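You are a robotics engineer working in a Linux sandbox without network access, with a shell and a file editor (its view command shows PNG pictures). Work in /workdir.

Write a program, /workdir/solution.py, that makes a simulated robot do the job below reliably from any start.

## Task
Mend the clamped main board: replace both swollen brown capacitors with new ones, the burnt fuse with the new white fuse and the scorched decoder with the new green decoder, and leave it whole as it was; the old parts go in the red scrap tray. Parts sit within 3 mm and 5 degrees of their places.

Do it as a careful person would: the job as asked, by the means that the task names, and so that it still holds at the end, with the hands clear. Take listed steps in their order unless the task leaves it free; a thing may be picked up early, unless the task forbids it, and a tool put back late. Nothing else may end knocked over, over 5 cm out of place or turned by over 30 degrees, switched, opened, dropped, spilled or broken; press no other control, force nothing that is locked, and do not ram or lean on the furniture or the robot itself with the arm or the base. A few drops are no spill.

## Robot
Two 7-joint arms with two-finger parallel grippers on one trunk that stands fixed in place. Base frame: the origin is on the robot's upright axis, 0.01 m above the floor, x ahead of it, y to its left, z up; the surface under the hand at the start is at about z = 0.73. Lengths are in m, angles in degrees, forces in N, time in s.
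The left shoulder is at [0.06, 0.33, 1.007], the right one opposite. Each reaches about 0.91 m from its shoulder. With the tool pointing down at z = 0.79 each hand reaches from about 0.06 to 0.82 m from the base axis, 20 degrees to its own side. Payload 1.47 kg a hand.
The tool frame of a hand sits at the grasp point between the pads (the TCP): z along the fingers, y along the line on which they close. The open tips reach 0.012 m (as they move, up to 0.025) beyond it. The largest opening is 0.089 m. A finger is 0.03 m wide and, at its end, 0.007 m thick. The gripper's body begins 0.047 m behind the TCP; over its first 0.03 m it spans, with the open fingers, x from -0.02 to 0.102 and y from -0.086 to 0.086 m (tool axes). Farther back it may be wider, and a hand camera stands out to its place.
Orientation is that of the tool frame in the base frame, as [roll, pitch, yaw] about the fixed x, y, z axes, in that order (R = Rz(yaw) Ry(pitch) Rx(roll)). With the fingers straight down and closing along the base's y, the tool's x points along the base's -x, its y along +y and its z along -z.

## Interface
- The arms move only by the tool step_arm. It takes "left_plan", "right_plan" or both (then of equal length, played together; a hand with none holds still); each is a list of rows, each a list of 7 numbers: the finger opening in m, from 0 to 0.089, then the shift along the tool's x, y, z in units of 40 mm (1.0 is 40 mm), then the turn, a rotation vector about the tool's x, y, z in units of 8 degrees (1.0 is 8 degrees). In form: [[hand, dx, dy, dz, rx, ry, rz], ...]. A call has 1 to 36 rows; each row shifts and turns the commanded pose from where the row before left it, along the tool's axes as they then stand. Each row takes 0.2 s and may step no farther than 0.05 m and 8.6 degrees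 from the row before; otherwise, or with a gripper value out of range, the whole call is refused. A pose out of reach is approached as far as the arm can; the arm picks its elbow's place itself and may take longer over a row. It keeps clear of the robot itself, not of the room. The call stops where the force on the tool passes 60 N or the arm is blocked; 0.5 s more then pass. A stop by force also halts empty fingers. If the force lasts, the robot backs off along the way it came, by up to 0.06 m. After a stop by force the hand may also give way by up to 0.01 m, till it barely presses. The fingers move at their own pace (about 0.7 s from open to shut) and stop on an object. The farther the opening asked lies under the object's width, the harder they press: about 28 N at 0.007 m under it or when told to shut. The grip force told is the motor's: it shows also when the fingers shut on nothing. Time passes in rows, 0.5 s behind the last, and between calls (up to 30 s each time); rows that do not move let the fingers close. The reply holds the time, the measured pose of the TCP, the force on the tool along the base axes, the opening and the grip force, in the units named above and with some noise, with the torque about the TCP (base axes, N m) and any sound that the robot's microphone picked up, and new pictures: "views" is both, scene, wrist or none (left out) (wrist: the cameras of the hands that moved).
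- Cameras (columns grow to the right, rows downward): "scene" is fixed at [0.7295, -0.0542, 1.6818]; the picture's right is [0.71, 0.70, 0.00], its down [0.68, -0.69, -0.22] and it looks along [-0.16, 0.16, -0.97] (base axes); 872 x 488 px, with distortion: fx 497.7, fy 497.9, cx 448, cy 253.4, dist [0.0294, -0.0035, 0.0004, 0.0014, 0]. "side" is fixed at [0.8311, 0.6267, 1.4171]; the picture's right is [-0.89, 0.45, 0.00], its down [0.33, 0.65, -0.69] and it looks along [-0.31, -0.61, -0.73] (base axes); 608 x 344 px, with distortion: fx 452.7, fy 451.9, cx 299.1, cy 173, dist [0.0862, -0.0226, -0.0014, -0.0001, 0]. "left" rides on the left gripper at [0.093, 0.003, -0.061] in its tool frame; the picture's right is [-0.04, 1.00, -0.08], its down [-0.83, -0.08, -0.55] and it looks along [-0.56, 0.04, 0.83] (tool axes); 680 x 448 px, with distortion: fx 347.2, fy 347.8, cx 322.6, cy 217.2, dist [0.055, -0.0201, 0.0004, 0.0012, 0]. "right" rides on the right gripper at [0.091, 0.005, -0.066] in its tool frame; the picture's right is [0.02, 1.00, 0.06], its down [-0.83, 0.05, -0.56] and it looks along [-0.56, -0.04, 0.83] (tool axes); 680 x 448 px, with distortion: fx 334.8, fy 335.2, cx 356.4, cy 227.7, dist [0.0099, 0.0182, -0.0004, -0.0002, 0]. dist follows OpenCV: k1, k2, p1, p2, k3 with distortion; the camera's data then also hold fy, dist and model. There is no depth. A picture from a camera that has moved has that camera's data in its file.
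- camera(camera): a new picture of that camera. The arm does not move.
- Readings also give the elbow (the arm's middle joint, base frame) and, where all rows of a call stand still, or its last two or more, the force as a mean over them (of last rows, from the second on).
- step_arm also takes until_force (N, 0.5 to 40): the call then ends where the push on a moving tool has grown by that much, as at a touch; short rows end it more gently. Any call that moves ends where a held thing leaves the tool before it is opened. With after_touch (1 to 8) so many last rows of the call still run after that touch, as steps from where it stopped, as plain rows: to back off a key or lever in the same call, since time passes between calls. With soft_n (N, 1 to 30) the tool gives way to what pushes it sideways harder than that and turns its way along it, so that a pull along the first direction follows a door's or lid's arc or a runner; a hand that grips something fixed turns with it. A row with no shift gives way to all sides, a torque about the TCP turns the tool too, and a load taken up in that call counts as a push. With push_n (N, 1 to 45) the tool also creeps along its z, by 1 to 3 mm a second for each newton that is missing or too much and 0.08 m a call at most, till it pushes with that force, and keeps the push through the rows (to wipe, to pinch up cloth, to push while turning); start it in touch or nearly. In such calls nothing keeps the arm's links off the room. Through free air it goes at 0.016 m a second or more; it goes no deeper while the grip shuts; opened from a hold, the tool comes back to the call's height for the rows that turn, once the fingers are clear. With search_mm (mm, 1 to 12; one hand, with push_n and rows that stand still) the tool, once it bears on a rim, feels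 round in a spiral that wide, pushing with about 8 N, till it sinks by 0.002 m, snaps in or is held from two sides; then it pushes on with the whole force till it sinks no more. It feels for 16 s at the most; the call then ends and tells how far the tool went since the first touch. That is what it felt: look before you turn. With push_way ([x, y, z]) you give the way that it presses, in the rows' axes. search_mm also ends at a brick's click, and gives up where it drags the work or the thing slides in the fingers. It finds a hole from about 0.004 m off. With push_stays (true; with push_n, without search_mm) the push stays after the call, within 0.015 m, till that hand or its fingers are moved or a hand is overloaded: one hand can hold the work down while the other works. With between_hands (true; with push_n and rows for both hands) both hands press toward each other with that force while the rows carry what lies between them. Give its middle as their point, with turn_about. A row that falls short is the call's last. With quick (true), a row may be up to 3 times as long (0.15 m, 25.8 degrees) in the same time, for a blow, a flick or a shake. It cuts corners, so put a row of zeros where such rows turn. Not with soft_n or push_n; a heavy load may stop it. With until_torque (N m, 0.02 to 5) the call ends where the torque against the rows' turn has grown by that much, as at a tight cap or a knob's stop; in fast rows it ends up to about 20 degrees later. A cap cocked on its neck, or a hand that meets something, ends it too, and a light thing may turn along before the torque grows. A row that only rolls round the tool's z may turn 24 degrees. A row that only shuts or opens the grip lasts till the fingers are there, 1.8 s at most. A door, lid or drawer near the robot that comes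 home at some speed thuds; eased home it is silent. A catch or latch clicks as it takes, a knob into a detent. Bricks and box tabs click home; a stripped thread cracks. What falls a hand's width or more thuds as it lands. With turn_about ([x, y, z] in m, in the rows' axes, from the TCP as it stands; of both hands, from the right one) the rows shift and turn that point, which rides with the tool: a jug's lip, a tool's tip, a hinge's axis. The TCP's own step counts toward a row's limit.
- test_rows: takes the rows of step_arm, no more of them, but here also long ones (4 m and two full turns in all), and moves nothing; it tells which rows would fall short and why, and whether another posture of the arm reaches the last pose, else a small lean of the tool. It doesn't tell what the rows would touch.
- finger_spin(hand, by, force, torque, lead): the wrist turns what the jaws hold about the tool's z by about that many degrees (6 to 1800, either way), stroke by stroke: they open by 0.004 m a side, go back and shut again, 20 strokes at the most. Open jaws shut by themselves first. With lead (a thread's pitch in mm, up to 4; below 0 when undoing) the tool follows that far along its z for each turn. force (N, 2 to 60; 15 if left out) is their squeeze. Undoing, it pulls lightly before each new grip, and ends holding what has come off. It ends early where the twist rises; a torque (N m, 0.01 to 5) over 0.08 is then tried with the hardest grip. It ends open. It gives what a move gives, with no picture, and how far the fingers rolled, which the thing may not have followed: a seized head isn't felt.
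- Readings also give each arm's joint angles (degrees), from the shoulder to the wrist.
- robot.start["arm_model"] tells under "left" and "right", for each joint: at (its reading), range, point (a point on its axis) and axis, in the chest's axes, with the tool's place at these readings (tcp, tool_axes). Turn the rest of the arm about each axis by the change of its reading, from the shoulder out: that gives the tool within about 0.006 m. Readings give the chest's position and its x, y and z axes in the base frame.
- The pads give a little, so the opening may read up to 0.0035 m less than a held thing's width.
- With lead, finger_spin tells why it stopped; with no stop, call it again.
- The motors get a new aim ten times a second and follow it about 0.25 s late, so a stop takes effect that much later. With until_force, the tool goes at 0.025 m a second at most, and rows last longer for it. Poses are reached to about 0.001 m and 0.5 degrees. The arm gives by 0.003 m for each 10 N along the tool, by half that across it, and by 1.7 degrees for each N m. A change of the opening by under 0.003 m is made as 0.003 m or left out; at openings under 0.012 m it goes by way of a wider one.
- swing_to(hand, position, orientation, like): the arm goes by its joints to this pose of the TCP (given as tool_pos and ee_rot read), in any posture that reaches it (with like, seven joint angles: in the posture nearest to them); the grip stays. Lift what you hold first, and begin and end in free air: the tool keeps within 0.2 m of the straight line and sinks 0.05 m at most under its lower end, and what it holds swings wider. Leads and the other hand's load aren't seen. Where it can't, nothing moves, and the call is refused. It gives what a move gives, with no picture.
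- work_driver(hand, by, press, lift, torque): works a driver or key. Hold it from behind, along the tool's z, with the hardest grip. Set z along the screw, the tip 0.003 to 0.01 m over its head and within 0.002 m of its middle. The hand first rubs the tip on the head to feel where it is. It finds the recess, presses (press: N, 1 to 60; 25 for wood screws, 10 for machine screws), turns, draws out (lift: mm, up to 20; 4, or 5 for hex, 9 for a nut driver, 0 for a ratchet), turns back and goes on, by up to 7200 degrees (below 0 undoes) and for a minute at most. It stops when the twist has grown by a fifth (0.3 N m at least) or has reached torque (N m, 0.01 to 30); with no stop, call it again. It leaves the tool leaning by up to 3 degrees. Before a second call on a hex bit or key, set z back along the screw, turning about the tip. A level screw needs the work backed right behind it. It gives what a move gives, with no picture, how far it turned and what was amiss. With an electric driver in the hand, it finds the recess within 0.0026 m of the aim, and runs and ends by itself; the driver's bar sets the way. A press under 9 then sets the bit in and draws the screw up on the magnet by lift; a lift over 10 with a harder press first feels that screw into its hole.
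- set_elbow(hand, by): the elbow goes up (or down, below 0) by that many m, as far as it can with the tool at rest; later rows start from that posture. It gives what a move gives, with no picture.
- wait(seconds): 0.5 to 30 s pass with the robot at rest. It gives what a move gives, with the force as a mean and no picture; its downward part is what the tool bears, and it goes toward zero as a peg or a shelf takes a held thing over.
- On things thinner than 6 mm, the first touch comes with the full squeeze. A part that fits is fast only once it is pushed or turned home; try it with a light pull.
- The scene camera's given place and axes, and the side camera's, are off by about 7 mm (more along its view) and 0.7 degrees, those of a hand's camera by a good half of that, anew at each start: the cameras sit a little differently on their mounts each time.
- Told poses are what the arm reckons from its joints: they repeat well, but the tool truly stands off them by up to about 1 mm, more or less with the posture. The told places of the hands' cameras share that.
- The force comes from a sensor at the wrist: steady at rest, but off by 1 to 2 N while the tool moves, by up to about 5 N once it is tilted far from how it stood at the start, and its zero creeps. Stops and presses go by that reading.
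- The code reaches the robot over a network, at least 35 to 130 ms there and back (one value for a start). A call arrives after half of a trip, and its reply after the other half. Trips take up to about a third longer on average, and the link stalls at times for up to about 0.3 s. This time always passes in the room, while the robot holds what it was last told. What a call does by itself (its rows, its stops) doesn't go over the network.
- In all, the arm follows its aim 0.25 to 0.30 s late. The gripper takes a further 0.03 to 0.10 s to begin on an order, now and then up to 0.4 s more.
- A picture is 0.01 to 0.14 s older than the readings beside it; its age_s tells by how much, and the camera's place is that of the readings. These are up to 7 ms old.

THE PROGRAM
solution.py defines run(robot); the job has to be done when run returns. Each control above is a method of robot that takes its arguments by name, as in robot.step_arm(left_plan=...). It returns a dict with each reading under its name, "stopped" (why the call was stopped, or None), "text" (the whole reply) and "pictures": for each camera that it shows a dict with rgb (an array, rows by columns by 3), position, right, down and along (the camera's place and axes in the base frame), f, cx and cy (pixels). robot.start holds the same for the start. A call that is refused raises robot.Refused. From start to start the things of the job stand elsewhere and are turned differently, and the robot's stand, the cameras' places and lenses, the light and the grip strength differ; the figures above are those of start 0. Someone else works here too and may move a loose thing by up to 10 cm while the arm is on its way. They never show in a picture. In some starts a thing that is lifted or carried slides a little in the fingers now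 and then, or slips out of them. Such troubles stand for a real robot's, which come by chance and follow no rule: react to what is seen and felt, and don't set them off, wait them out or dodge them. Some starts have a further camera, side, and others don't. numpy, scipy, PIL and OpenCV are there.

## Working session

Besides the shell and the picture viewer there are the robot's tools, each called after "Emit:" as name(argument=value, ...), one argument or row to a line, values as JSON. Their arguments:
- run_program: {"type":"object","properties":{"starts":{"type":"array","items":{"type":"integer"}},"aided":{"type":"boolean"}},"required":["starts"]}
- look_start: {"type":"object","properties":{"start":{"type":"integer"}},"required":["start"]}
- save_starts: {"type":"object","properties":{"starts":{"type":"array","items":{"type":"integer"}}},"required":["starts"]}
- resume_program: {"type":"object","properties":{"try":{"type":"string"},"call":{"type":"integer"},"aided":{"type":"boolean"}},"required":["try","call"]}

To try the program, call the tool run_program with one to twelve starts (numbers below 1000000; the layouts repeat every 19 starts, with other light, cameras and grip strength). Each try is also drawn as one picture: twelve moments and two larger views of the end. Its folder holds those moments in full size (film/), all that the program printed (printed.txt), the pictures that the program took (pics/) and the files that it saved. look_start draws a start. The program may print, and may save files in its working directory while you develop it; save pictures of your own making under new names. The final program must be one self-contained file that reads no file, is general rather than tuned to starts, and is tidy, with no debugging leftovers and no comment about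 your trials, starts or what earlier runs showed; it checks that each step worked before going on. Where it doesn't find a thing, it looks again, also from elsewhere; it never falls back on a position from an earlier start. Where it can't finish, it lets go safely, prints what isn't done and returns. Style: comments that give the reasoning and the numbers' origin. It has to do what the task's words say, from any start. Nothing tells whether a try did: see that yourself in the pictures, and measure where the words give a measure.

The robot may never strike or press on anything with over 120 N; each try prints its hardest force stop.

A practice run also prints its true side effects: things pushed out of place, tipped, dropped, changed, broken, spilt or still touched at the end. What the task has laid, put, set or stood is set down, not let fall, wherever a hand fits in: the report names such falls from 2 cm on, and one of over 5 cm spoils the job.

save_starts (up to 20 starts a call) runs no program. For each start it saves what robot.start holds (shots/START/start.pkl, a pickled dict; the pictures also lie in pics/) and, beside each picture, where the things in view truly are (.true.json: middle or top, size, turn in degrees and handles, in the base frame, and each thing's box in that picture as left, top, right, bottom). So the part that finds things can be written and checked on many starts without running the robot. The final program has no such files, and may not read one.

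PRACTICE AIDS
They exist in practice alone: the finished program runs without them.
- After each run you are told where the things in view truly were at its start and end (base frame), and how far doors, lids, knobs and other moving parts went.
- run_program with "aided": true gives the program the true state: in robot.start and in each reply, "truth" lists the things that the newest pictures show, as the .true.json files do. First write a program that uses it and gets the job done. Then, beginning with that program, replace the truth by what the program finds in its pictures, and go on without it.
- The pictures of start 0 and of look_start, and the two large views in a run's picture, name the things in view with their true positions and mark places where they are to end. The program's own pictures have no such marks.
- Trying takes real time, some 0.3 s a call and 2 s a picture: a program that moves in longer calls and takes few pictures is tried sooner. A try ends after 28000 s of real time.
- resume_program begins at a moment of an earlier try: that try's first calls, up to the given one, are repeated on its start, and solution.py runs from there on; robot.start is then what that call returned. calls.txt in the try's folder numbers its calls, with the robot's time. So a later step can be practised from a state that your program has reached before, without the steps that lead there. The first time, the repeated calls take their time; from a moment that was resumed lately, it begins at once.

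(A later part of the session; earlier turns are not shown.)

```bash
cd /workdir && cat src/b3_bench.py src/c_arm.py
```

```text
# ---------------------------------------------------------------- the bench

class Seat:
    """A place on the board: the kinds that come out of it and go into it, and their middle in mm."""

    def __init__(self, old, new, place):
        self.old, self.new, self.place = old, new, np.array(place) * MM
        self.holds = old
        self.tight = False      # whether an arm was too weak to pull its part out
        self.tried = False      # whether a new part has been brought to it before


class Bench:
    """What is known of the things on the table. The board's frame lies in the middle of its top,
    with x toward the shield cover; the mat's likewise, with x toward the tray."""

    PLATE = block((-76, -45.8, -0.5), (76, 45.8, 0))
    TRAY_FLOOR, MAT_TOP, TABLE_TOP = -16.8, -19.2, -25.35
    CLAMP = (((-80, -50, MAT_TOP), (80, 50, -12)), ((-76, -46, -12), (76, 46, 0)))
    FITTINGS = (((-21, 10, 0), (-7, 24, 2.5)), ((32, -44, 0), (68, -25, 11)),                     # chip, jacks
                ((-58, -26, 0), (-42, -17, 5.5)), ((-58, 18, 0), (-42, 27, 5.5)),                 # sockets
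                ((21, 10, 0), (52, 17, 5.5)))
    CLIPS = (((-15.5, -34.2, 0), (-9.3, -25.8, 11)), ((5.3, -34.2, 0), (11.5, -25.8, 11)))
    MAT = ((-250, -79.5, TABLE_TOP - MAT_TOP), (250, 79.5, 0))
    HOLDERS = (((-187.5, 36, 0), (-172.5, 44, 8.4)), ((-141.5, 36, 0), (-126.5, 44, 8.4)),        # pink, fixed to the mat
               ((-193.2, -21, 0), (-188.8, -9, 8.4)), ((-175.2, -21, 0), (-170.8, -9, 8.4)),
               ((-142.5, -22.2, 0), (-114.5, -15.8, 8.4)))
    TRAY = np.array([51.5, 43.5, 22]) * MM     # half its length and width, and its height

    def __init__(self):
        # Until the survey, only the height counts: the table is at about 0.73 and the clamp 3 cm high.
        self.board, self.k = shift((0.6, 0, 0.77)), 1.28
        self.capacitors = [Seat(OLD_CAPACITOR, CAPACITOR, (-50.3, y, 16.9)) for y in (22.8, -21.3)]
        self.fuse = Seat(OLD_FUSE, FUSE, (-2.2, -29.1, 7.4))
        self.decoder = Seat(OLD_DECODER, DECODER, (36.1, 13.65, 13.9))
        self.cover = Seat(COVER, COVER, (36.1, 13.65, 13.65))
        self.seats = [*self.capacitors, self.fuse, self.decoder, self.cover]
        self.mat = self.tray = self.tray_size = self.board_print = self.cover_print = None
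        self.loose = []      # (kind, pose) of the parts that were last seen lying about

    def level(self, height):
        return self.board[2, 3] + height * self.k * MM

    def boxes(self, t, corners):
        return [Box(t, *np.multiply(pair, self.k * MM)) for pair in corners]

    def seated(self, seat):
        return self.board @ shift(seat.place * self.k)

    def on_board(self, but=()):
        """All that stands on the board, but for some seats' parts. The fuse's grips are made to fit its clips."""
        boxes = self.boxes(self.board, self.FITTINGS + self.CLIPS * (self.fuse not in but))
        return boxes + [seat.holds.box(self.seated(seat), self.k) for seat in self.seats if seat.holds and seat not in but]

    def tray_walls(self):
        x, y, z = self.tray_size
        return [Box(self.tray, (s * x, s * y, 0), corner) for s in (-1, 1)
                for corner in ((s * (x - 4 * MM), -s * y, z), (-s * x, s * (y - 4 * MM), z))]

    def fixtures(self, but=()):
        """All that stands on the mat."""
        boxes = self.boxes(self.board, self.CLAMP) + self.on_board(but)
        return boxes if self.mat is None else boxes + self.boxes(self.mat, self.HOLDERS) + self.tray_walls()

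    def obstacles(self, margin=0.0, but=()):
        """All that a hand must keep off, widened by the margin, but for some seats' parts."""
        boxes = [Box(shift(self.level(self.TABLE_TOP) * Z), (-2, -2, -1), (2, 2, 0))] + self.fixtures(but)
        if self.mat is not None:
            boxes += self.boxes(self.mat, [self.MAT])
        boxes += [kind.extent(t, self.k) for kind, t in self.loose]
        return [box.widened(margin) for box in boxes]

    def has_room(self, box):
        """Whether a box stays out of the mat and what stands on it, as far as their places are known."""
        points = box.surface(0.005)
        return all(other.distance(points).min() > -1.5 * MM for other in self.fixtures() + self.boxes(self.mat, [self.MAT]))

    def off_mat(self, points):
        return beyond(self.mat, np.multiply(self.MAT[1][:2], self.k * MM), points)

    def over_board(self, points, margin=0.0):
        return beyond(self.board, self.PLATE.max(0)[:2] * self.k, points) < margin

    def in_tray(self, points):
        return beyond(self.tray, self.tray_size[:2], points) < -4 * MM

    def onto_ground(self, points):
        height = np.select([self.over_board(points), self.in_tray(points), self.off_mat(points) < 0],
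                           [0, self.TRAY_FLOOR, self.MAT_TOP], self.TABLE_TOP)
        return points * [1, 1, 0] + np.multiply.outer(self.level(height), Z)

    def laid_flat(self, kind, t):
        """The pose of a part that lies flat on the ground under pose t."""
        middle = self.onto_ground(t[:3, 3]) + kind.footprint[2] * self.k / 2 * Z
        return pose(turn(Z, heading(kind.rest_frame(t)[:3, 0])), middle) @ kind.lying

    def bare(self, view, points):
        """Which points of the ground are in sight, and which of them show mere mat or table."""
        around = self.onto_ground(grid(self.mat, 0.35, 0.2, 0.01))
        samples, usable = view.ground(around, self.fixtures())
        rgb, seen = view.ground(points, self.fixtures())
        return seen, seen & (resembles(rgb, samples[usable & (self.off_mat(around) < 0)])
                             | resembles(rgb, samples[usable & (self.off_mat(around) > 0)]))

    def spot_loose(self, view, middle, half, step):
        """The likely new parts in a square of the ground, as (score, kind, pose). A part has bare
        ground round it, unlike a fold of cloth, and what is taken for one part is not used again."""
        ground = self.onto_ground(grid(shift(middle), half, half, step))
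        seen, bare = (cv2.blur(np.float32(mask), (int(0.08 / step),) * 2) for mask in self.bare(view, ground))
        taken = [box.widened(1.5 * MM) for box in self.fixtures()] + [Box(self.tray, self.tray_size * [-1, -1, 0], self.tray_size)]
        taken += [kind.box(t, self.k).widened(5 * MM) for kind, t in self.loose if kind is COVER]
        found = []
        for kind, count in ((CAPACITOR, 3), (DECODER, 1), (FUSE, 2)):
            points = ground + kind.footprint[2] * self.k / 2 * Z
            rgb, free = view.ground(points, taken)
            for score, t in kind.spot(rgb, free, points, self.k, count):
                at = np.linalg.norm(points - t[:3, 3], axis=-1).argmin()
                if score > 0.4 and bare.flat[at] > 0.5 * seen.flat[at]:
                    found.append((score, kind, t))
                    taken.append(Box(t, -self.k * kind.size * [0.55, 0.55, 0.85], self.k * kind.size * [0.55, 0.55, 0.85]))
        return found

    def spot_fallen(self, kind, view, earlier, earlier_board):
        """Likely poses of a part that has fallen since an earlier picture from the same place. This
        needs no colour of its own, so it also serves for old parts, and on the board or in the tray."""
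        ground = self.onto_ground(grid(shift(self.board[:3, 3]), 0.3, 0.5, 0.0012))
        points = ground + kind.footprint[2] * self.k / 2 * Z
        crept = np.where(self.over_board(points)[..., None], apply(earlier_board @ inverse(self.board), points), points)
        emptied = [seat.old.box(self.seated(seat), self.k) for seat in self.seats if seat.old is kind and not seat.holds]
        (now, seen), (then, seen_then) = view.ground(points, self.on_board() + emptied), earlier.ground(crept)
        now, then = np.log(now + 20), np.log(then + 20)
        now -= np.median(now - then, (0, 1))
        near = np.ones((3, 3))      # the camera comes back to within a pixel
        change = np.maximum(now - cv2.dilate(then, near), cv2.erode(then, near) - now).max(-1)
        found = best_rectangles(ramp(change, 0.06, 0.2) * (seen & seen_then), points, kind.footprint[:2] * self.k, count=3)
        return [t @ kind.lying for score, t in found if score > 0.2]


# ---------------------------------------------------------------- the arms

class Slipped(Failed):
    """A part of this kind has got away at pose t."""

    def __init__(self, kind, t):
        super().__init__("the %s has slipped away" % kind.name)
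        self.kind, self.t = kind, t


class NoWay(Failed):
    """The robot refused a move."""


class Arm:
    """One arm: its kinematics, its readings, its plain moves and its feeling for forces."""

    FLANGE = 0.097      # from the wrist's last bend to the flange
    RADIUS = 0.05       # of the links
    PLAIN_FORCE = 27

    def __init__(self, robot, name, heard):
        self.robot, self.name = robot, name
        self.heard = heard                      # the sounds since they were last cleared; both arms share them
        self.side = 1 if name == "left" else -1
        model = robot.start["arm_model"][name]
        chest = pose(np.array(robot.start["chest axes"]).T, robot.start["chest position"])
        self.zero, self.limits = np.array(model["at"]), np.array(model["range"])
        self.pivots, self.axes = apply(chest, model["point"]), unit(np.array(model["axis"]) @ chest[:3, :3].T)
        self.tool = chest @ pose(np.array(model["tool_axes"]).T, model["tcp"])
        self.shoulder = self.pivots[0]
        self.load, self.held = None, None       # the kind of part in the hand, and its pose in the tool's frame
        self.level = None                       # the hand's attitude when it took the part
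        self.read(robot.start)
        self.aim, self.grip, self.tare = self.at, min(self.width, OPEN), self.force
        self.eye = inverse(self.at) @ View(robot.start["pictures"][name]).t
        self.eye_correction = np.zeros(6)

    def read(self, reply):
        rotation = Rotation.from_euler("xyz", reply[self.name + "_ee_rot"], degrees=True).as_matrix()
        self.at = pose(rotation, reply[self.name + "_tool_pos"])
        self.force = np.array(reply[self.name + "_force"])
        self.width = reply[self.name + "_grip_width"]
        self.joints = np.array(reply[self.name + "_joint angles"])
        self.heard.update(sound for sound in ("pop", "snap") if sound in str(reply.get("heard")))

    def forward(self, joints):
        """The tool's pose, and each joint's pivot and axis, at these joint angles."""
        t, pivots, axes = pose(), [], []
        for pivot, axis, angle in zip(self.pivots, self.axes, joints - self.zero):
            pivots.append(t[:3, :3] @ pivot + t[:3, 3])
            axes.append(t[:3, :3] @ axis)
            step = turn(axis, angle)
            step[:3, 3] = pivot - step[:3, :3] @ pivot
            t = t @ step
        return t @ self.tool, np.array(pivots), np.array(axes)

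    def bones(self, joints):
        """The tool's pose, and points along the middle of the links from the elbow to the flange."""
        t, pivots, axes = self.forward(joints)
        corners = (pivots[2], pivots[3], pivots[4] - axes[4] * (axes[4] @ (pivots[4] - pivots[3])), pivots[4],
                   pivots[6] - self.FLANGE * t[:3, 2], pivots[6])
        return t, np.vstack([np.linspace(a, b, n) for a, b, n in zip(corners, corners[1:], (2, 2, 9, 2, 3))])

    def solve(self, target, joints):
        """Joint angles for a pose by damped least squares, or None. Joint 3, which swivels the
        elbow, keeps its angle. A radian weighs as much as 0.3 m, about the hand's length."""
        joints = np.array(joints, float)
        for _ in range(25):
            t, pivots, axes = self.forward(joints)
            miss = np.r_[target[:3, 3] - t[:3, 3], 0.3 * t[:3, :3] @ np.radians(turn_between(t, target))]
            if np.linalg.norm(miss) < MM:
                joints[6] = (joints[6] + 180) % 360 - 180
                return joints
            jacobian = np.vstack([np.cross(axes, t[:3, 3] - pivots).T, 0.3 * axes.T])
            jacobian[:, 2] = 0
            step = np.degrees(jacobian.T @ np.linalg.solve(jacobian @ jacobian.T + 1e-4 * np.eye(6), miss))
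            joints += step * min(1, 30 / np.abs(step[:6]).max())
            joints[:6] = np.clip(joints[:6], *self.limits[:6].T)
        return None

    def at_ease(self, joints):
        """Whether short moves are possible all round: every joint 15 degrees off its limits, and the
        elbow neither straight (23 degrees) nor so folded that the hand nears the upper arm (165)."""
        return (joints is not None and 50 < joints[3] < 154
                and np.all((joints > self.limits[:, 0] + 15) & (joints < self.limits[:, 1] - 15)))

    def posture(self, target):
        """An easy posture for a pose, or None. The elbow is up, or swivelled a little if that keeps
        the forearm from rolling over, which would make a wide swing of the way there."""
        wrist = apply(target @ inverse(self.tool), self.pivots[6]) - self.FLANGE * target[:3, 2] - self.shoulder
        if not 0.22 < np.linalg.norm(wrist) < 0.72:     # upper arm 0.298 + forearm 0.351 + wrist offset 0.076
            return None
        for swivel, bend in itertools.product((0, 30, -30), (50, -50)):
            guess = [-self.side * (heading(wrist) + swivel), 30, self.side * swivel, 100, 0, bend, 0]
            joints = self.solve(target, guess)
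            if self.at_ease(joints) and abs(joints[4]) < 100:
                return joints
        return None

    def reaches(self, target):
        return self.posture(target) is not None

    def strain(self, target):
        """A cost for a pose: 1 with the camera turned to the shoulder, at full stretch or folded up."""
        wrist = apply(target, -0.28 * Z) - self.shoulder
        return (1 - unit(wrist[:2]) @ target[:2, 0]) / 2 + ramp(abs(np.linalg.norm(wrist) - 0.51), 0.09, 0.22)

    def rows(self, targets, step):
        """Rows along straight lines through the targets, within the limits of a row."""
        rows, last = [], self.aim
        for target in targets:
            way, spin = target[:3, 3] - last[:3, 3], turn_between(last, target)
            count = int(max(1, np.ceil(np.linalg.norm(way) / step - 1e-6), np.ceil(np.linalg.norm(spin) / 8)))
            for i in range(count):
                axes = blend(last, target, i / count)[:3, :3]
                rows.append([float(v) for v in (self.grip, *(way @ axes / count / 0.04), *(spin / count / 8))])
            last = target
        return rows

    def order(self, control, **arguments):
        """Make a call, take its readings, and give the reason why it was stopped, if it was."""
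        try:
            reply = control(**arguments)
        except self.robot.Refused as refusal:
            raise NoWay("a move of the %s arm was refused (%s)" % (self.name, refusal))
        self.read(reply)
        stopped = reply["stopped"] or ""
        if self.load and (self.width < 2 * MM or "left the tool" in stopped):
            lost, self.load, self.aim = self.load, None, self.at
            raise Slipped(lost, self.at @ self.held)
        return stopped

    def move(self, *targets, step=0.03, loaded=False, **options):
        """Go through the targets on straight lines. True if a touch (until_force) ended the move. One
        that is loaded, that is in touch, may fall short or be stopped: the next begins where it ended."""
        rows = self.rows(targets, step)
        for first in range(0, len(rows), 36):
            stopped = self.order(self.robot.step_arm, **{self.name + "_plan": rows[first:first + 36]}, **options)
            if stopped:
                break
        distance, angle = apart(self.at, targets[-1])
        short = not loaded and (distance > (8 + np.linalg.norm(self.force)) * MM or angle > 6)
        self.aim = self.at if stopped or short else targets[-1]
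        touched = "as much as was asked" in stopped
        if (stopped or short) and not touched and not loaded:
            raise Failed("the %s arm did not get there (%s)" % (self.name, stopped or "out of reach"))
        return touched

    def move_by(self, way, **options):
        return self.move(shift(way) @ self.aim, **options)

    def swing(self, target, joints, halvings=3):
        """Go to a pose by the joints. A swing that the robot refuses is made in halves, and a short
        piece that it still refuses on a straight line."""
        angles = Rotation.from_matrix(target[:3, :3]).as_euler("xyz", degrees=True)
        try:
            stopped = self.order(self.robot.swing_to, hand=self.name, position=target[:3, 3].tolist(),
                                 orientation=angles.tolist(), like=joints.tolist())
        except NoWay:
            if not halvings:
                self.move(target)
                return
            middle = (self.joints + joints) / 2
            self.swing(self.forward(middle)[0], middle, halvings - 1)
            self.swing(target, joints, halvings - 1)
            return
        self.aim = self.at if stopped else target
        if stopped:
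            raise Failed("the %s arm was stopped (%s)" % (self.name, stopped))

    def settle(self, target):
        """Go to a pose exactly. Friction in the joints leaves a plain move a millimetre short; a
        shake that dies away frees them. What error is left is halved, lest it be overcorrected."""
        shake = (0, 1.6, 1.6, -1.2, -1.2, 0.9, 0.9, -0.6, -0.6, 0.3, 0.3, 0)
        for _ in range(4):
            self.move(*[shift(np.full(3, off * MM)) @ target for off in shake], step=0.012)
            error = np.linalg.norm((self.at[:3, 3] - target[:3, 3]) * [1, 1, 0.4])
            if error < 0.5 * MM and apart(self.at, target)[1] < 0.7:
                return
            self.aim = blend(target, self.at, 0.5 if error < 2 * MM else 0.9)

        self.load, self.grip = None, float(min(opening, OPEN))
        self.move(self.aim)

    def close_on(self, kind, t, width):
        """Shut the fingers on a part at pose t. The pads may give by 3.5 mm."""
        opening, self.tare = self.grip, self.force
        self.set_grip(0)
        if abs(self.width - width) > 3.5 * MM:
            self.set_grip(opening)
            raise Failed("the %s hand missed the %s" % (self.name, kind.name))
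        self.load, self.held, self.level = kind, inverse(self.at) @ t, self.at
        self.held[1, 3] = 0      # the pads centre it

    def touch(self, way):
        """Feel along a way at 10 mm/s; True if something is met. 3 N is just above the error of
        the force while the tool moves."""
        self.tare = self.force
        return self.move_by(way, step=2 * MM, until_force=3)

    def pressure(self):
        return self.force[2] - self.tare[2]

    def give(self):
        """How far the tool yields to a force: 0.7 mm/N, and as the arm turns about its shoulder,
        0.4 mm/N more at right angles to it."""
        out = unit((self.at[:3, 3] - self.shoulder) * [1, 1, 0])
        return (0.7 * np.eye(3) + 0.4 * (np.outer(out, Z) + np.outer(Z, out))) * MM

    def bear(self, force):
        """In touch, press down with that force (or pull, below 0) and not sideways."""
        self.move_by(0.9 * self.give() @ (self.force - self.tare - force * Z), loaded=True)

    def press(self, force):
        """Bear down harder. From 27 N on the tool lags so far behind a plain move that the arm soon
        counts as blocked, so there the robot's own push does it, along the way that the arm has given."""
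        if force < self.PLAIN_FORCE:
            self.bear(force)
            return
        lag, before = self.aim[:3, 3] - self.at[:3, 3], max(self.pressure(), 10)
        stopped = self.order(self.robot.step_arm, **{self.name + "_plan": self.rows([self.aim] * 8, 1)},
                             push_n=float(np.clip(-force * unit(lag)[2], 1, 45)),
                             push_way=(unit(lag) @ self.aim[:3, :3]).tolist())
        self.aim = self.at if stopped else shift(lag * self.pressure() / before) @ self.at

    def push_in(self, home, most, sink, catches_above=1.0):
        """In touch, press down by 2 N more at a time, until there is a snap, the force is at its most or
        the tool has sunk so far under its home. It is steered to stay over that place, lest it push
        the part over, but yields to what guides the part. Only half of the arm's sideways give is
        allowed for, as the part may give instead. While it may be caught on a rim, it is wiggled."""
        for step in range(26):
            height = self.at[2, 3] - home[2]
            if "snap" in self.heard or self.pressure() > most or height < -sink:
                break
            if self.pressure() > self.PLAIN_FORCE - 2:
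                self.press(self.pressure() + 6)
                continue
            steer = 0.7 * (home - self.at[:3, 3]) + 0.25 * MM * (self.force - self.tare) - 1.1 * self.give() @ Z
            self.move_by([*steer[:2], -1.6 * MM], loaded=True)
            if step % 5 == 1 and height > catches_above:
                self.wiggle()
        self.relax()

    def relax(self):
        """Take the force off, as far as it can be felt."""
        for _ in range(4):
            self.bear(0)
            if np.linalg.norm(self.force - self.tare) < 2.5:
                break
        self.aim = self.at

    def wiggle(self):
        """In touch, circle twice by a millimetre, so that friction lets prongs slide into their slots."""
        circle = [shift(apply(turn(Z, angle), MM * X)) @ self.aim for angle in range(0, 720, 60)]
        self.move(*circle, self.aim, loaded=True)
```

```bash
cd /workdir && sed -n 1,450p src/d_job.py
```

```text
# ---------------------------------------------------------------- moving about and looking

HOVER = 0.045       # clears the tallest parts on the board, which stand 37 mm high
ROOM = 0.02         # what a travelling arm keeps free round itself
DETOURS = ((0, 0), (0.03, 0.02), (0, 0.07), (0.06, 0.04), (0.02, 0.14), (0.1, 0.08), (0.16, 0.14))     # up, aside
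PLAY = 0.014        # open fingers leave 7 mm on each side of a part


class OutOfSight(Failed):
    """No hand gets its camera over a place."""


class Workplace:
    """The two arms over the bench: getting about, and finding where things are."""

    def __init__(self, robot):
        self.robot, self.bench, self.heard = robot, Bench(), set()
        self.arms = [Arm(robot, name, self.heard) for name in ("left", "right")]
        self.stock = None       # a picture from before the present step, and the board's pose in it
        self.blocked = []       # poses that a hand could not get to, because its fingers met something

    def other(self, arm):
        return self.arms[arm is self.arms[0]]

    def nearest(self, point):
        return min(self.arms, key=lambda arm: np.linalg.norm(point - arm.shoulder))

    def load_boxes(self, arm):
        return [arm.load.box(arm.at @ arm.held, self.bench.k)] if arm.load else []

    def skin(self, arm):
        """Points on a hand and on what it holds, in the tool's frame."""
        load = [arm.load.box(arm.held, self.bench.k).surface(0.008)] if arm.load else []
        return np.vstack([hand_skin(round(arm.width, 3)), *load])

    def park(self, arm):
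        """Out of the cameras' way and the other arm's: in front of its shoulder, a hand's length up."""
        place = pose(pointing_down(0), (0.35, arm.side * 0.38, 0.97))
        if apart(arm.aim, place)[0] > 0.01:
            self.travel(arm, place, alone=False)

    def room(self, arm, postures):
        """How far an arm in these postures stays from the things on the bench, and from the other arm."""
        other, skin = self.other(arm), self.skin(arm)
        tools, bones = zip(*map(arm.bones, postures))
        skin, bones = np.vstack([apply(t, skin) for t in tools]), np.vstack(bones)
        low = skin[skin[:, 2] < self.bench.level(0) + 0.06]
        near = skin[np.linalg.norm(skin - apply(other.at, -0.1 * Z), axis=1) < 0.25]
        hand, links = hand_boxes(other.at, other.width) + self.load_boxes(other), other.bones(other.joints)[1]
        return np.array([min(box.distance(low).min(initial=1) for box in self.bench.obstacles()),
                         min(*(box.distance(near).min(initial=1) for box in hand),
                             *(box.distance(bones).min() - arm.RADIUS for box in hand),
                             cdist(skin, links).min() - arm.RADIUS, cdist(bones, links).min() - 2 * arm.RADIUS)])

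    def lack(self, arm, postures, wanted=ROOM):
        """By how much an arm in these postures has less room than is wanted."""
        return np.maximum(wanted - self.room(arm, postures), 0).sum()

    def exits(self, arm, t, joints):
        """The ways from a pose into free air, as (length, lack of room, poses, last posture). Each
        rises, fully or just off the work, and then goes on upward and to the arm's own side."""
        lift = max(0, self.bench.level(0) + HOVER + ROOM - apply(t, self.skin(arm))[:, 2].min())
        home = unit((arm.shoulder + 0.3 * X - t[:3, 3]) * [1, 1, 0])
        wanted = np.minimum(self.room(arm, [joints]) - 2 * MM, ROOM)
        for first, (higher, aside) in itertools.product(sorted({lift, min(lift, 0.012)}, reverse=True), DETOURS):
            poses = [shift(first * Z) @ t, shift((lift + higher) * Z + aside * home) @ t]
            corner, last = (arm.solve(target, joints) for target in poses)
            if corner is not None and last is not None and min(corner[3], last[3]) > 35:      # elbow not straight
                yield higher + aside, self.lack(arm, [(joints + corner) / 2, *np.linspace(corner, last, 4)], wanted), poses, last

    def travel(self, arm, target, alone=True):
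        """Go to a pose in free air: up, across by the joints, and down, by the shortest way that has
        room; a millimetre of room is worth 5 cm of way. Unless both hands work together, the other parks."""
        if alone:
            self.park(self.other(arm))
        here, there, joints = arm.solve(arm.aim, arm.joints), arm.solve(target, arm.joints), arm.posture(target)
        if joints is None:
            raise Failed("a place is out of the %s arm's reach" % arm.name)
        if here is None:
            here = arm.joints
        distance, angle = apart(arm.aim, target)
        if distance < 0.15 and angle < 25 and arm.at_ease(there) and not self.lack(arm, np.linspace(here, there, 6), 4 * MM):
            arm.move(target)
            return
        ups = [*self.exits(arm, arm.aim, here), (0.5, 0, [arm.aim], here)]       # a stretched arm cannot rise
        downs = [*self.exits(arm, target, joints), (0.5, 0, [target], joints)]
        ways = sorted(((a[0] + b[0] + 50 * (a[1] + b[1]), a, b) for a in ups for b in downs), key=lambda way: way[0])
        best = (50 * 1.5 * ROOM, None, None)
        for cost, up, down in ways[:60]:
            if cost < best[0]:
                cost += 50 * self.lack(arm, np.linspace(up[3], down[3], 12)[1:-1])
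                best = min(best, (cost, up, down), key=lambda way: way[0])
        _, up, down = best
        if up is None:
            raise NoWay("no way was found for the %s arm" % arm.name)
        if apart(arm.aim, up[2][-1])[0] > 4 * MM:
            arm.move(*up[2])
        arm.swing(down[2][-1], down[3])
        if apart(arm.aim, target)[0] > 0.1 * MM:
            arm.move(down[2][0], target)

    def look(self, arm=None):
        """A picture from a hand's camera, or from the scene camera. The former also tells where the
        hand has come to rest since its last readings."""
        name = arm.name if arm else "scene"
        picture = self.robot.camera(camera=name)["pictures"][name]
        if arm:
            arm.at = View(picture).t @ inverse(arm.eye)
        hands = [box for a in self.arms for box in hand_boxes(a.at, a.width)[:-2 if a is arm else None]]
        return View(picture, hands, arm.eye_correction if arm else np.zeros(6))

    def look_at(self, arm, point, distance, yaw=0, tilt=34):
        """A picture with the point a little above its middle, clear of the fingers. At a tilt of 34
        degrees the camera looks straight down; what is too far or near for that is viewed at a slant."""
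        boxes = self.bench.obstacles()
        for slant, share, farther in itertools.product((0, -10, 10, -20, 20, -30, 30), (1, 0.7, 0.4, 0), (1, 1.2)):
            attitude = pointing_down(heading(point - arm.shoulder) + yaw * share, tilt + slant)
            target = placed(attitude, apply(arm.eye, np.array([0, -0.15, 1]) * distance * farther), point)
            if hand_clear(target, arm.width, boxes, 0.045 if arm.load else 0.02) and arm.reaches(target):
                self.travel(arm, target)
                return self.look(arm)
        raise OutOfSight("a place could not be viewed")

    def watch(self, arm, point):
        """Post the other hand so that its camera sees a point below this hand from the side, where
        this hand's own camera cannot tell near from high. If it cannot get there, one camera has to do."""
        watcher, options = self.other(arm), []
        boxes = self.bench.obstacles() + hand_boxes(arm.at, arm.width)
        busy = boxes + [box for z in (-0.02, 0.03) for box in hand_boxes(shift(z * Z) @ arm.at, arm.width + PLAY)]
        sides = unit([0.75 * Z + side * arm.at[:3, 1] for side in (-1, 1)])       # just under the hand's links
        for yaw, tilt, roll, aside, distance in itertools.product(range(-90, 91, 30), (-15, 10, 35, 60), (0, 25, -25, 45, -45),
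                                                                  (0, 0.45, -0.45), (0.17, 0.2, 0.24)):
            attitude = pointing_down(heading(point - watcher.shoulder) + yaw, tilt, roll)
            t = placed(attitude, apply(watcher.eye, unit([aside, -0.25, 1]) * distance), point)
            eye = apply(t, watcher.eye[:3, 3])
            askew = np.arccos((sides @ unit(eye - point)).max())
            options.append((2 * askew + watcher.strain(t) + 8 * distance + abs(roll) / 200, t, eye))
        posts = (t for _, t, eye in sorted(options, key=lambda option: option[0])
                 if not any(box.widened(4 * MM).between(eye, point) for box in boxes if box.distance(point) > 6 * MM)
                 and hand_clear(t, watcher.width, busy, ROOM) and watcher.reaches(t)
                 and self.room(watcher, [watcher.posture(t)])[1] > 2 * ROOM)
        for t in itertools.islice(posts, 0, 15, 3):
            with suppress(Failed):
                self.travel(watcher, t, alone=False)
                return

    def spot_board(self, view, middle, half):
        """Take the board's rough place from the biggest green rectangle in a view, if there is one.
        The grey cover and the brown capacitors tell its ends apart."""
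        bench = self.bench
        points = grid(shift([*middle[:2], bench.level(0)]), half, half, 0.004)
        rgb, seen = view.ground(points)
        score, t = best_rectangles(ramp(green(rgb), 0.3, 0.6) * seen, points, np.ptp(bench.PLATE, axis=0)[:2] * bench.k,
                                   angles=range(0, 180, 3))[0]
        if score < 0.4:
            return False
        tops = np.vstack([grid(shift(seat.place + seat.old.size[2] / 2 * Z), *seat.old.size[:2] / 2, 0.003).reshape(-1, 3)
                          for seat in (*bench.capacitors, bench.cover)]) * bench.k
        if bench.board_print is None:
            bench.board = min((t, t @ turn(Z, 180)), key=lambda t: green(view.colours(view.project(apply(t, tops)))).mean())
        else:
            bench.board = min((t, t @ turn(Z, 180)), key=lambda t: apart(t, bench.board)[1])
        return True

    def find_board(self, arm):
        """Find the board roughly and give a picture of it from above."""
        ahead = np.array([0.6, 0, self.bench.level(0)])      # the middle of what both arms reach
        for first_look in (self.look, lambda: self.look_at(arm, ahead, 0.38)):
            if self.spot_board(first_look(), ahead, 0.4):
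                view = self.look_at(arm, self.bench.board[:3, 3], 0.27)
                if self.spot_board(view, self.bench.board[:3, 3], 0.2):
                    return view
        raise Failed("the main board was not found")

    def calibrate(self, arm):
        """Find how the camera truly sits on a hand, together with the board's pose and scale: the
        hand's own fingers and the board's outline must fit in pictures from all sides."""
        bench, shots = self.bench, []
        for distance, yaw, tilt, opening in ((0.21, -80, 34, 0.02), (0.2, -30, 5, 0.05), (0.21, 0, 55, OPEN),
                                             (0.2, 30, 10, 0.02), (0.21, 80, 34, OPEN)):
            arm.set_grip(opening)
            shots.append((self.look_at(arm, bench.board[:3, 3], distance, yaw, tilt), arm.at, arm.width))
        correction = np.zeros(6)

        def corrected(view, place):
            return lambda x: view.t @ inverse(view.t @ nudge(correction + x[:6])) @ place(x)

        def board(x):
            return bench.board @ nudge([*x[6:9], 0, 0, x[9]])

        fingers = [Finger(view, width, side, corrected(view, lambda x, at=at: at))
                   for view, at, width in shots for side in (-1, 1)]
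        plates = [Outline(view, bench.PLATE, green, corrected(view, lambda x: scaled(board(x), bench.k + x[10])))
                  for view, _, _ in shots]
        correction = fit(fingers, (4, 4, 6, 0.3, 0.3, 0.3), (24, 12, 6, 3, 2))[0]
        x, support = fit(plates, (*[0.001] * 6, 10, 10, 10, 3, 0.04), (40, 30, 20, 12, 6, 3, 2))
        if support < 0.4:
            raise Failed("the %s camera's pictures of the board do not agree" % arm.name)
        bench.board, bench.k = board(x), bench.k + x[10]
        x = fit(fingers + plates, (4, 4, 6, 0.5, 0.5, 0.5, 3, 3, 3, 1, 0.02), (6, 3, 2, 2))[0]
        arm.eye_correction, bench.board, bench.k = correction + x[:6], board(x), bench.k + x[10]
        for view, _, _ in shots:
            view.t = view.t @ nudge(arm.eye_correction)
        return [(view, scaled(bench.board, bench.k)) for view, _, _ in shots]

    def overview(self, arm, x=0.07, y=0.18):
        """A wide picture of the bench, so far beyond the board and to this arm's side of it."""
        middle = self.bench.board[:3, 3] + [x, y * arm.side, 0]
        return self.look_at(arm, middle, 0.36, -heading(middle - arm.shoulder), 40)

    def find_tray(self, views):
        bench = self.bench
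        points = grid(shift([*bench.board[:2, 3], bench.level(bench.MAT_TOP)]), 0.3, 0.5, 0.004)
        rgb, seen = map(np.array, zip(*(view.ground(points) for view in views)))
        size = bench.TRAY * bench.k if bench.tray is None else bench.tray_size
        score, t = best_rectangles((red(rgb) * seen).sum(0) / np.maximum(seen.sum(0), 1), points, 2 * size[:2],
                                   angles=range(0, 180, 5))[0]
        solid = Box(pose(), size * [-1, -1, 0], size).corners()
        x, support = fit([Outline(view, solid, red, lambda x: t @ nudge(x) @ np.diag([1 + x[6], 1 + x[7], 1, 1]), 0.3)
                          for view in views], (8, 8, 0.5, 0.1, 0.1, 5, 0.05, 0.05), (15, 8, 4, 3))
        if score < 0.3 or support < 0.35:
            raise Failed("the scrap tray was not found")
        bench.tray, bench.tray_size = t @ nudge(x), size * [1 + x[6], 1 + x[7], 1]

    def look_at_tray(self):
        """Bring the tray's pose up to date. Gives a level map of its floor, and where that is free."""
        bench = self.bench
        for distance in (0.26, 0.36):
            view = self.look_at(self.nearest(bench.tray[:3, 3]), bench.tray[:3, 3], distance)
            with suppress(Failed):
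                self.find_tray([view])
                points = grid(bench.tray @ shift(3 * MM * Z), *bench.tray_size[:2] - 6 * MM, 0.003)
                rgb, seen = view.ground(points)
                return points, ndimage.binary_closing(np.pad(resembles(rgb, rgb[seen]) & seen, 2, "edge"))[2:-2, 2:-2]
        raise Failed("the scrap tray was not found again")

    def look_at_table(self, arm, sideways=0.05):
        """Gives a level map of the table in front of the mat, where both arms reach easily, and where it is free."""
        bench = self.bench
        line = np.linspace(0.35 * X, 0.48 * X, 14) + [0, sideways * arm.side, bench.level(bench.TABLE_TOP)]
        middle = line[np.abs(bench.off_mat(line) - 0.07).argmin()]
        view = self.look_at(arm, middle, 0.28)
        view.hands += self.load_boxes(arm)
        points = grid(shift(middle), 0.08, 0.14, 0.004)
        return points, ndimage.binary_closing(bench.bare(view, points)[1]) & (bench.off_mat(points) > 0)

    def find_mat(self, views):
        bench = self.bench
        points = grid(shift([*bench.board[:2, 3], bench.level(bench.MAT_TOP)]), 0.25, 0.5, 0.004)
        standing = bench.fixtures() + [Box(bench.tray, bench.tray_size * [-1, -1, 0], bench.tray_size)]
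        rgb, seen = map(np.array, zip(*(view.ground(points, standing) for view in views)))
        likeness = ((cool(rgb) * seen).sum(0) + 0.007) / (seen.sum(0) + 0.01)       # what is hidden is likely mat
        _, t = best_rectangles(likeness, points, np.multiply(bench.MAT[1][:2], 2 * bench.k * MM), angles=range(50, 131, 2))[0]
        if apply(inverse(t), bench.tray[:3, 3])[0] < 0:
            t = t @ turn(Z, 180)

        def place(x):
            return scaled(t @ nudge(x), bench.k)

        edges = [Outline(view, block(*bench.MAT) * [1, 1, 0.02], cool, place, 0.5, standing) for view in views]
        t = t @ nudge(fit(edges, (15, 8, 0.05, 0.01, 0.01, 3), (20, 10, 5, 3))[0])
        holders = [Outline(view, block(*corners), red, place, 0.5) for view in views for corners in bench.HOLDERS]
        x, support = fit(edges + holders, (3, 3, 0.05, 0.01, 0.01, 1), (4, 3, 2))
        if support < 0.3:
            raise Failed("the mat was not found")
        bench.mat = t @ nudge(x)

    def survey(self):
        """Learn the cameras' places, the board with its print, the tray and the mat."""
        bench = self.bench = Bench()
        for arm in self.arms:
            arm.eye_correction = np.zeros(6)
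            self.park(arm)
        self.find_board(self.arms[0])
        sightings, overviews = [], []
        for arm in self.arms:
            sightings += self.calibrate(arm)
            overviews.append(self.overview(arm))
        bench.board[2, 3] = np.mean([t[2, 3] for _, t in sightings])
        bench.k = np.mean([t[2, 2] for _, t in sightings])
        bench.board_print = Print(sightings, 0.074, 0.044, bench.on_board())
        lid = shift(bench.cover.place + COVER.size[2] / 2 * Z)
        bench.cover_print = Print([(view, t @ lid) for view, t in sightings], *COVER.size[:2] / 2 - 2 * MM)
        self.find_tray(overviews)
        self.find_mat(overviews)
        for view in overviews:
            self.note_loose(view, view.t[:3, 3] + 0.35 * view.t[:3, 2], 0.33, 0.0014)

    def register(self, seat, *views):
        """Bring the board's pose up to date from its print in the first view, for it creeps on the
        mat as it is worked on. The fit is best at the seat, and it takes in that arm's own error
        there. Each view's camera is then set so that it sees the board in just that pose."""
        bench, found = self.bench, []
        behind = bench.on_board() + [box for arm in self.arms for box in self.load_boxes(arm)]
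        for view in views:
            rough = bench.board_print.search(view, scaled(bench.board, bench.k), 0.03, range(-10, 11, 2), behind)
            patches = Patches(view, bench.board_print, lambda x: rough @ nudge(x), seat.place, behind)
            x, support = fit([patches], (2.5, 2.5, 2, 0.5, 0.5, 2), (8, 3, 2))
            if support < 0.3:
                return False
            found.append(scaled(rough @ nudge(x), 1 / bench.k))
        foot = seat.place * [1, 1, 0] * bench.k
        bench.board = placed(turn(Z, heading(found[0][:3, 0])), foot, np.r_[apply(found[0], foot)[:2], bench.level(0)])
        for view, t in zip(views, found):
            view.t = bench.board @ inverse(t) @ view.t
        return True

    def hover(self, arm, seat, t):
        """Go over a pose that is given in the board's frame, look where the board is now, and give
        that pose in the base frame."""
        bench = self.bench
        self.travel(arm, shift(HOVER * Z) @ bench.board @ t, alone=False)
        if not (self.register(seat, self.look(arm)) or self.register(seat, self.look_at(arm, bench.board[:3, 3], 0.22))
                or self.register(seat, self.find_board(arm))):
            raise Failed("the board's print was not recognised")
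        if apart(arm.aim, shift(HOVER * Z) @ bench.board @ t)[0] > 5 * MM:
            self.travel(arm, shift(HOVER * Z) @ bench.board @ t, alone=False)
        return bench.board @ t

    def note_loose(self, view, middle, half, step):
        """Note the new parts that a view shows in a square, in place of those noted there before. A
        part that is not spotted again is struck off only if it should be in the middle of the view."""
        bench = self.bench
        found = [(kind, t) for _, kind, t in sorted(bench.spot_loose(view, middle, half, step), key=lambda f: -f[0])]

        def outdated(kind, t):
            inside = np.abs(t[:2, 3] - middle[:2]).max() < half / 2 and view.sees(t[None, :3, 3], bench.fixtures())[0]
            return kind in NEW_PARTS and (inside or any(apart(t, new)[0] < 0.015 for _, new in found))

        bench.loose = found + [entry for entry in bench.loose if not outdated(*entry)]

    def take_note(self, kind, near, within):
        """Take the nearest part of a kind off the list of loose parts and give its pose, or None."""
        loose = self.bench.loose
        distance, index = min(((np.linalg.norm(t[:2, 3] - near[:2]), i) for i, (other, t) in enumerate(loose)
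                               if other is kind), default=(np.inf, 0))
        return loose.pop(index)[1] if distance < within else None

    def examine(self, kind, guess, by_colour=True):
        """The exact pose of a part that seems to lie at a guessed pose, from two close-ups, or None.
        One that is known by its colour is also found if it has been moved."""
        bench, guess = self.bench, self.bench.laid_flat(kind, guess)
        place, arm = guess[:3, 3], self.nearest(guess[:3, 3])
        if arm.grip < OPEN:
            arm.set_grip(OPEN)
        views = [self.look_at(arm, place, 0.2)]
        if by_colour:
            self.note_loose(views[0], place, 0.13, 0.001)
            guess = self.take_note(kind, place, 0.12)
            if guess is None:
                return None
        along = kind.rest_frame(guess)[:3, 0] * 0.09        # this view shows an end
        beside = min((guess[:3, 3] + along, guess[:3, 3] - along), key=lambda p: abs(np.linalg.norm(p - arm.shoulder) - 0.65))
        views.append(self.look_at(arm, beside, 0.2))
        t, support = measure_loose(kind, views, guess, bench.k, bench.fixtures())
        if support < (0.65 if by_colour else 0.55):
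            return None
        # Two pictures tell height and lean poorly, so the part is taken to lie flat if that fits as well.
        flat, flat_support = kind.refine(views, bench.laid_flat(kind, t), bench.k, bench.fixtures(),
                                         (2, 2, 0.02, 0.02, 0.02, 4))
        if flat_support > support - 0.1 and (t[2, 3] < flat[2, 3] or bench.has_room(kind.box(flat, bench.k))):
            t = flat
        return t @ key_turn(kind, [(view, t) for view in views], bench.k) if kind.prongs else t

    def examine_cover(self, guess):
        """The pose of the cover near a guessed one, or None. It is known by the print on its top. If
        only its outline is found, it has tumbled over: its top faces down, or aside as in the guess."""
        bench, lid, t = self.bench, shift(COVER.size[2] / 2 * Z), guess
        for distance, within, angles in ((0.2, 0.02, range(-12, 13, 4)), (0.28, 0.11, range(0, 360, 5)),
                                         (0.2, 0.02, range(0, 360, 5))):
            t = bench.laid_flat(COVER, t)
            view = self.look_at(self.nearest(t[:3, 3]), t[:3, 3], distance)
            rough = bench.cover_print.search(view, scaled(t, bench.k) @ lid, within, angles)
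            x, support = fit([Patches(view, bench.cover_print, lambda x: rough @ nudge(x))],
                             (2.5, 2.5, 0.05, 0.05, 0.05, 4), (6, 3, 2))
            if support > (0.8 if distance < 0.25 else 0.5):
                t = scaled(rough @ nudge(x) @ inverse(lid), 1 / bench.k)
                if distance < 0.25:
                    return t
        t = self.examine(COVER, guess, by_colour=False)
        return t if t is None or t[:3, 2] @ (guess[:3, 2] - 3 * Z) > 0 else t @ turn(X, 180)

    def found_in(self, seat, kind):
        """Look whether a part that is missing is in its seat after all. One that slips right above
        it falls back, and then stands loosely in its mouth, up to a prong's length higher. The
        board's print has edges all over, so the part's top must also hide the board's green."""
        bench = self.bench
        arm = self.nearest(bench.seated(seat)[:3, 3])
        arm.set_grip(OPEN)
        views = [self.look_at(arm, bench.seated(seat)[:3, 3], 0.18, yaw, tilt) for yaw, tilt in ((-30, 45), (30, 10))]
        self.register(seat, *views)
        t, support = max((kind.refine(views, shift(height * MM * Z) @ bench.seated(seat), bench.k, bench.on_board(),
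                                      (1, 1, 2, 3, 3, 3), (8, 5, 3, 2)) for height in (0, 3, 6)), key=lambda found: found[1])
        top = apply(t, grid(shift((kind.size[2] / 2 - 2 * MM) * Z), *kind.size[:2] / 2 - 1.5 * MM, 0.5 * MM) * bench.k)
        greenness = np.mean([green(view.colours(view.project(top))) > 0.5 for view in views])
        if support > 0.55 and abs(greenness - (kind.tone is green)) < 0.3:
            seat.holds = kind
        return bool(seat.holds)

    def take_stock(self):
        """Keep a picture of the board and the tray, so that a part that falls later shows as a change."""
        view = self.overview(self.nearest(self.bench.tray[:3, 3]), 0.02, 0.08)
        self.register(self.bench.fuse, view)
        self.stock = view, self.bench.board

    def guesses(self, kind):
        """Where to look for a loose part, as (pose, whether its colour shows it there): where one
        was last seen, then where something has changed, then all over the bench."""
        bench, (left, right) = self.bench, self.arms
        new = kind in NEW_PARTS
        yield from [(t, new) for other, t in bench.loose if other is kind][:3]
        earlier = self.stock
        self.take_stock()
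        view, self.stock = self.stock[0], earlier
        for t in bench.spot_fallen(kind, view, *earlier):
            yield t, new and not (bench.over_board(t[:3, 3], 0.025) or bench.in_tray(t[:3, 3]))
        for arm, x, y in ((left, 0.07, 0.18), (right, 0.07, 0.18), (left, -0.12, 0.05), (right, 0.14, -0.05)) * new:
            view = self.overview(arm, x, y)
            self.note_loose(view, view.t[:3, 3] + 0.35 * view.t[:3, 2], 0.33, 0.0014)
            yield from [(t, True) for other, t in bench.loose if other is kind][:3]

    def find(self, kind):
        """The exact pose of a loose part, which is taken off the list."""
        for guess, by_colour in self.guesses(kind):
            with suppress(OutOfSight):
                t = self.examine_cover(guess) if kind is COVER else self.examine(kind, guess, by_colour)
                if t is not None:
                    self.take_note(kind, t[:3, 3], 0.012 if kind in NEW_PARTS else 0.15)
                    return t
            self.take_note(kind, guess[:3, 3], MM)
        raise Failed("no %s was found" % kind.name)


# ---------------------------------------------------------------- the repair

class Repair(Workplace):
    """The steps of the job."""

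    def seat_grips(self, arm, seat):
        """The grips with which an arm can work at a seat, in the part's frame, the best first."""
        bench = self.bench
        seated, boxes = bench.seated(seat), bench.obstacles(0.5 * MM, but=[seat])
        for grip in sorted(seat.new.seat_grips(bench.k), key=lambda grip: grip.cost + arm.strain(seated @ grip.t)):
            if grip.on(seated).clear(boxes, PLAY) and arm.reaches(shift((HOVER + 0.02) * Z) @ seated @ grip.t):
                yield grip

    def plan_pull(self, arm, seat):
        """A grip on the seated part, and a pose in the board's frame in which the other hand's shut
```

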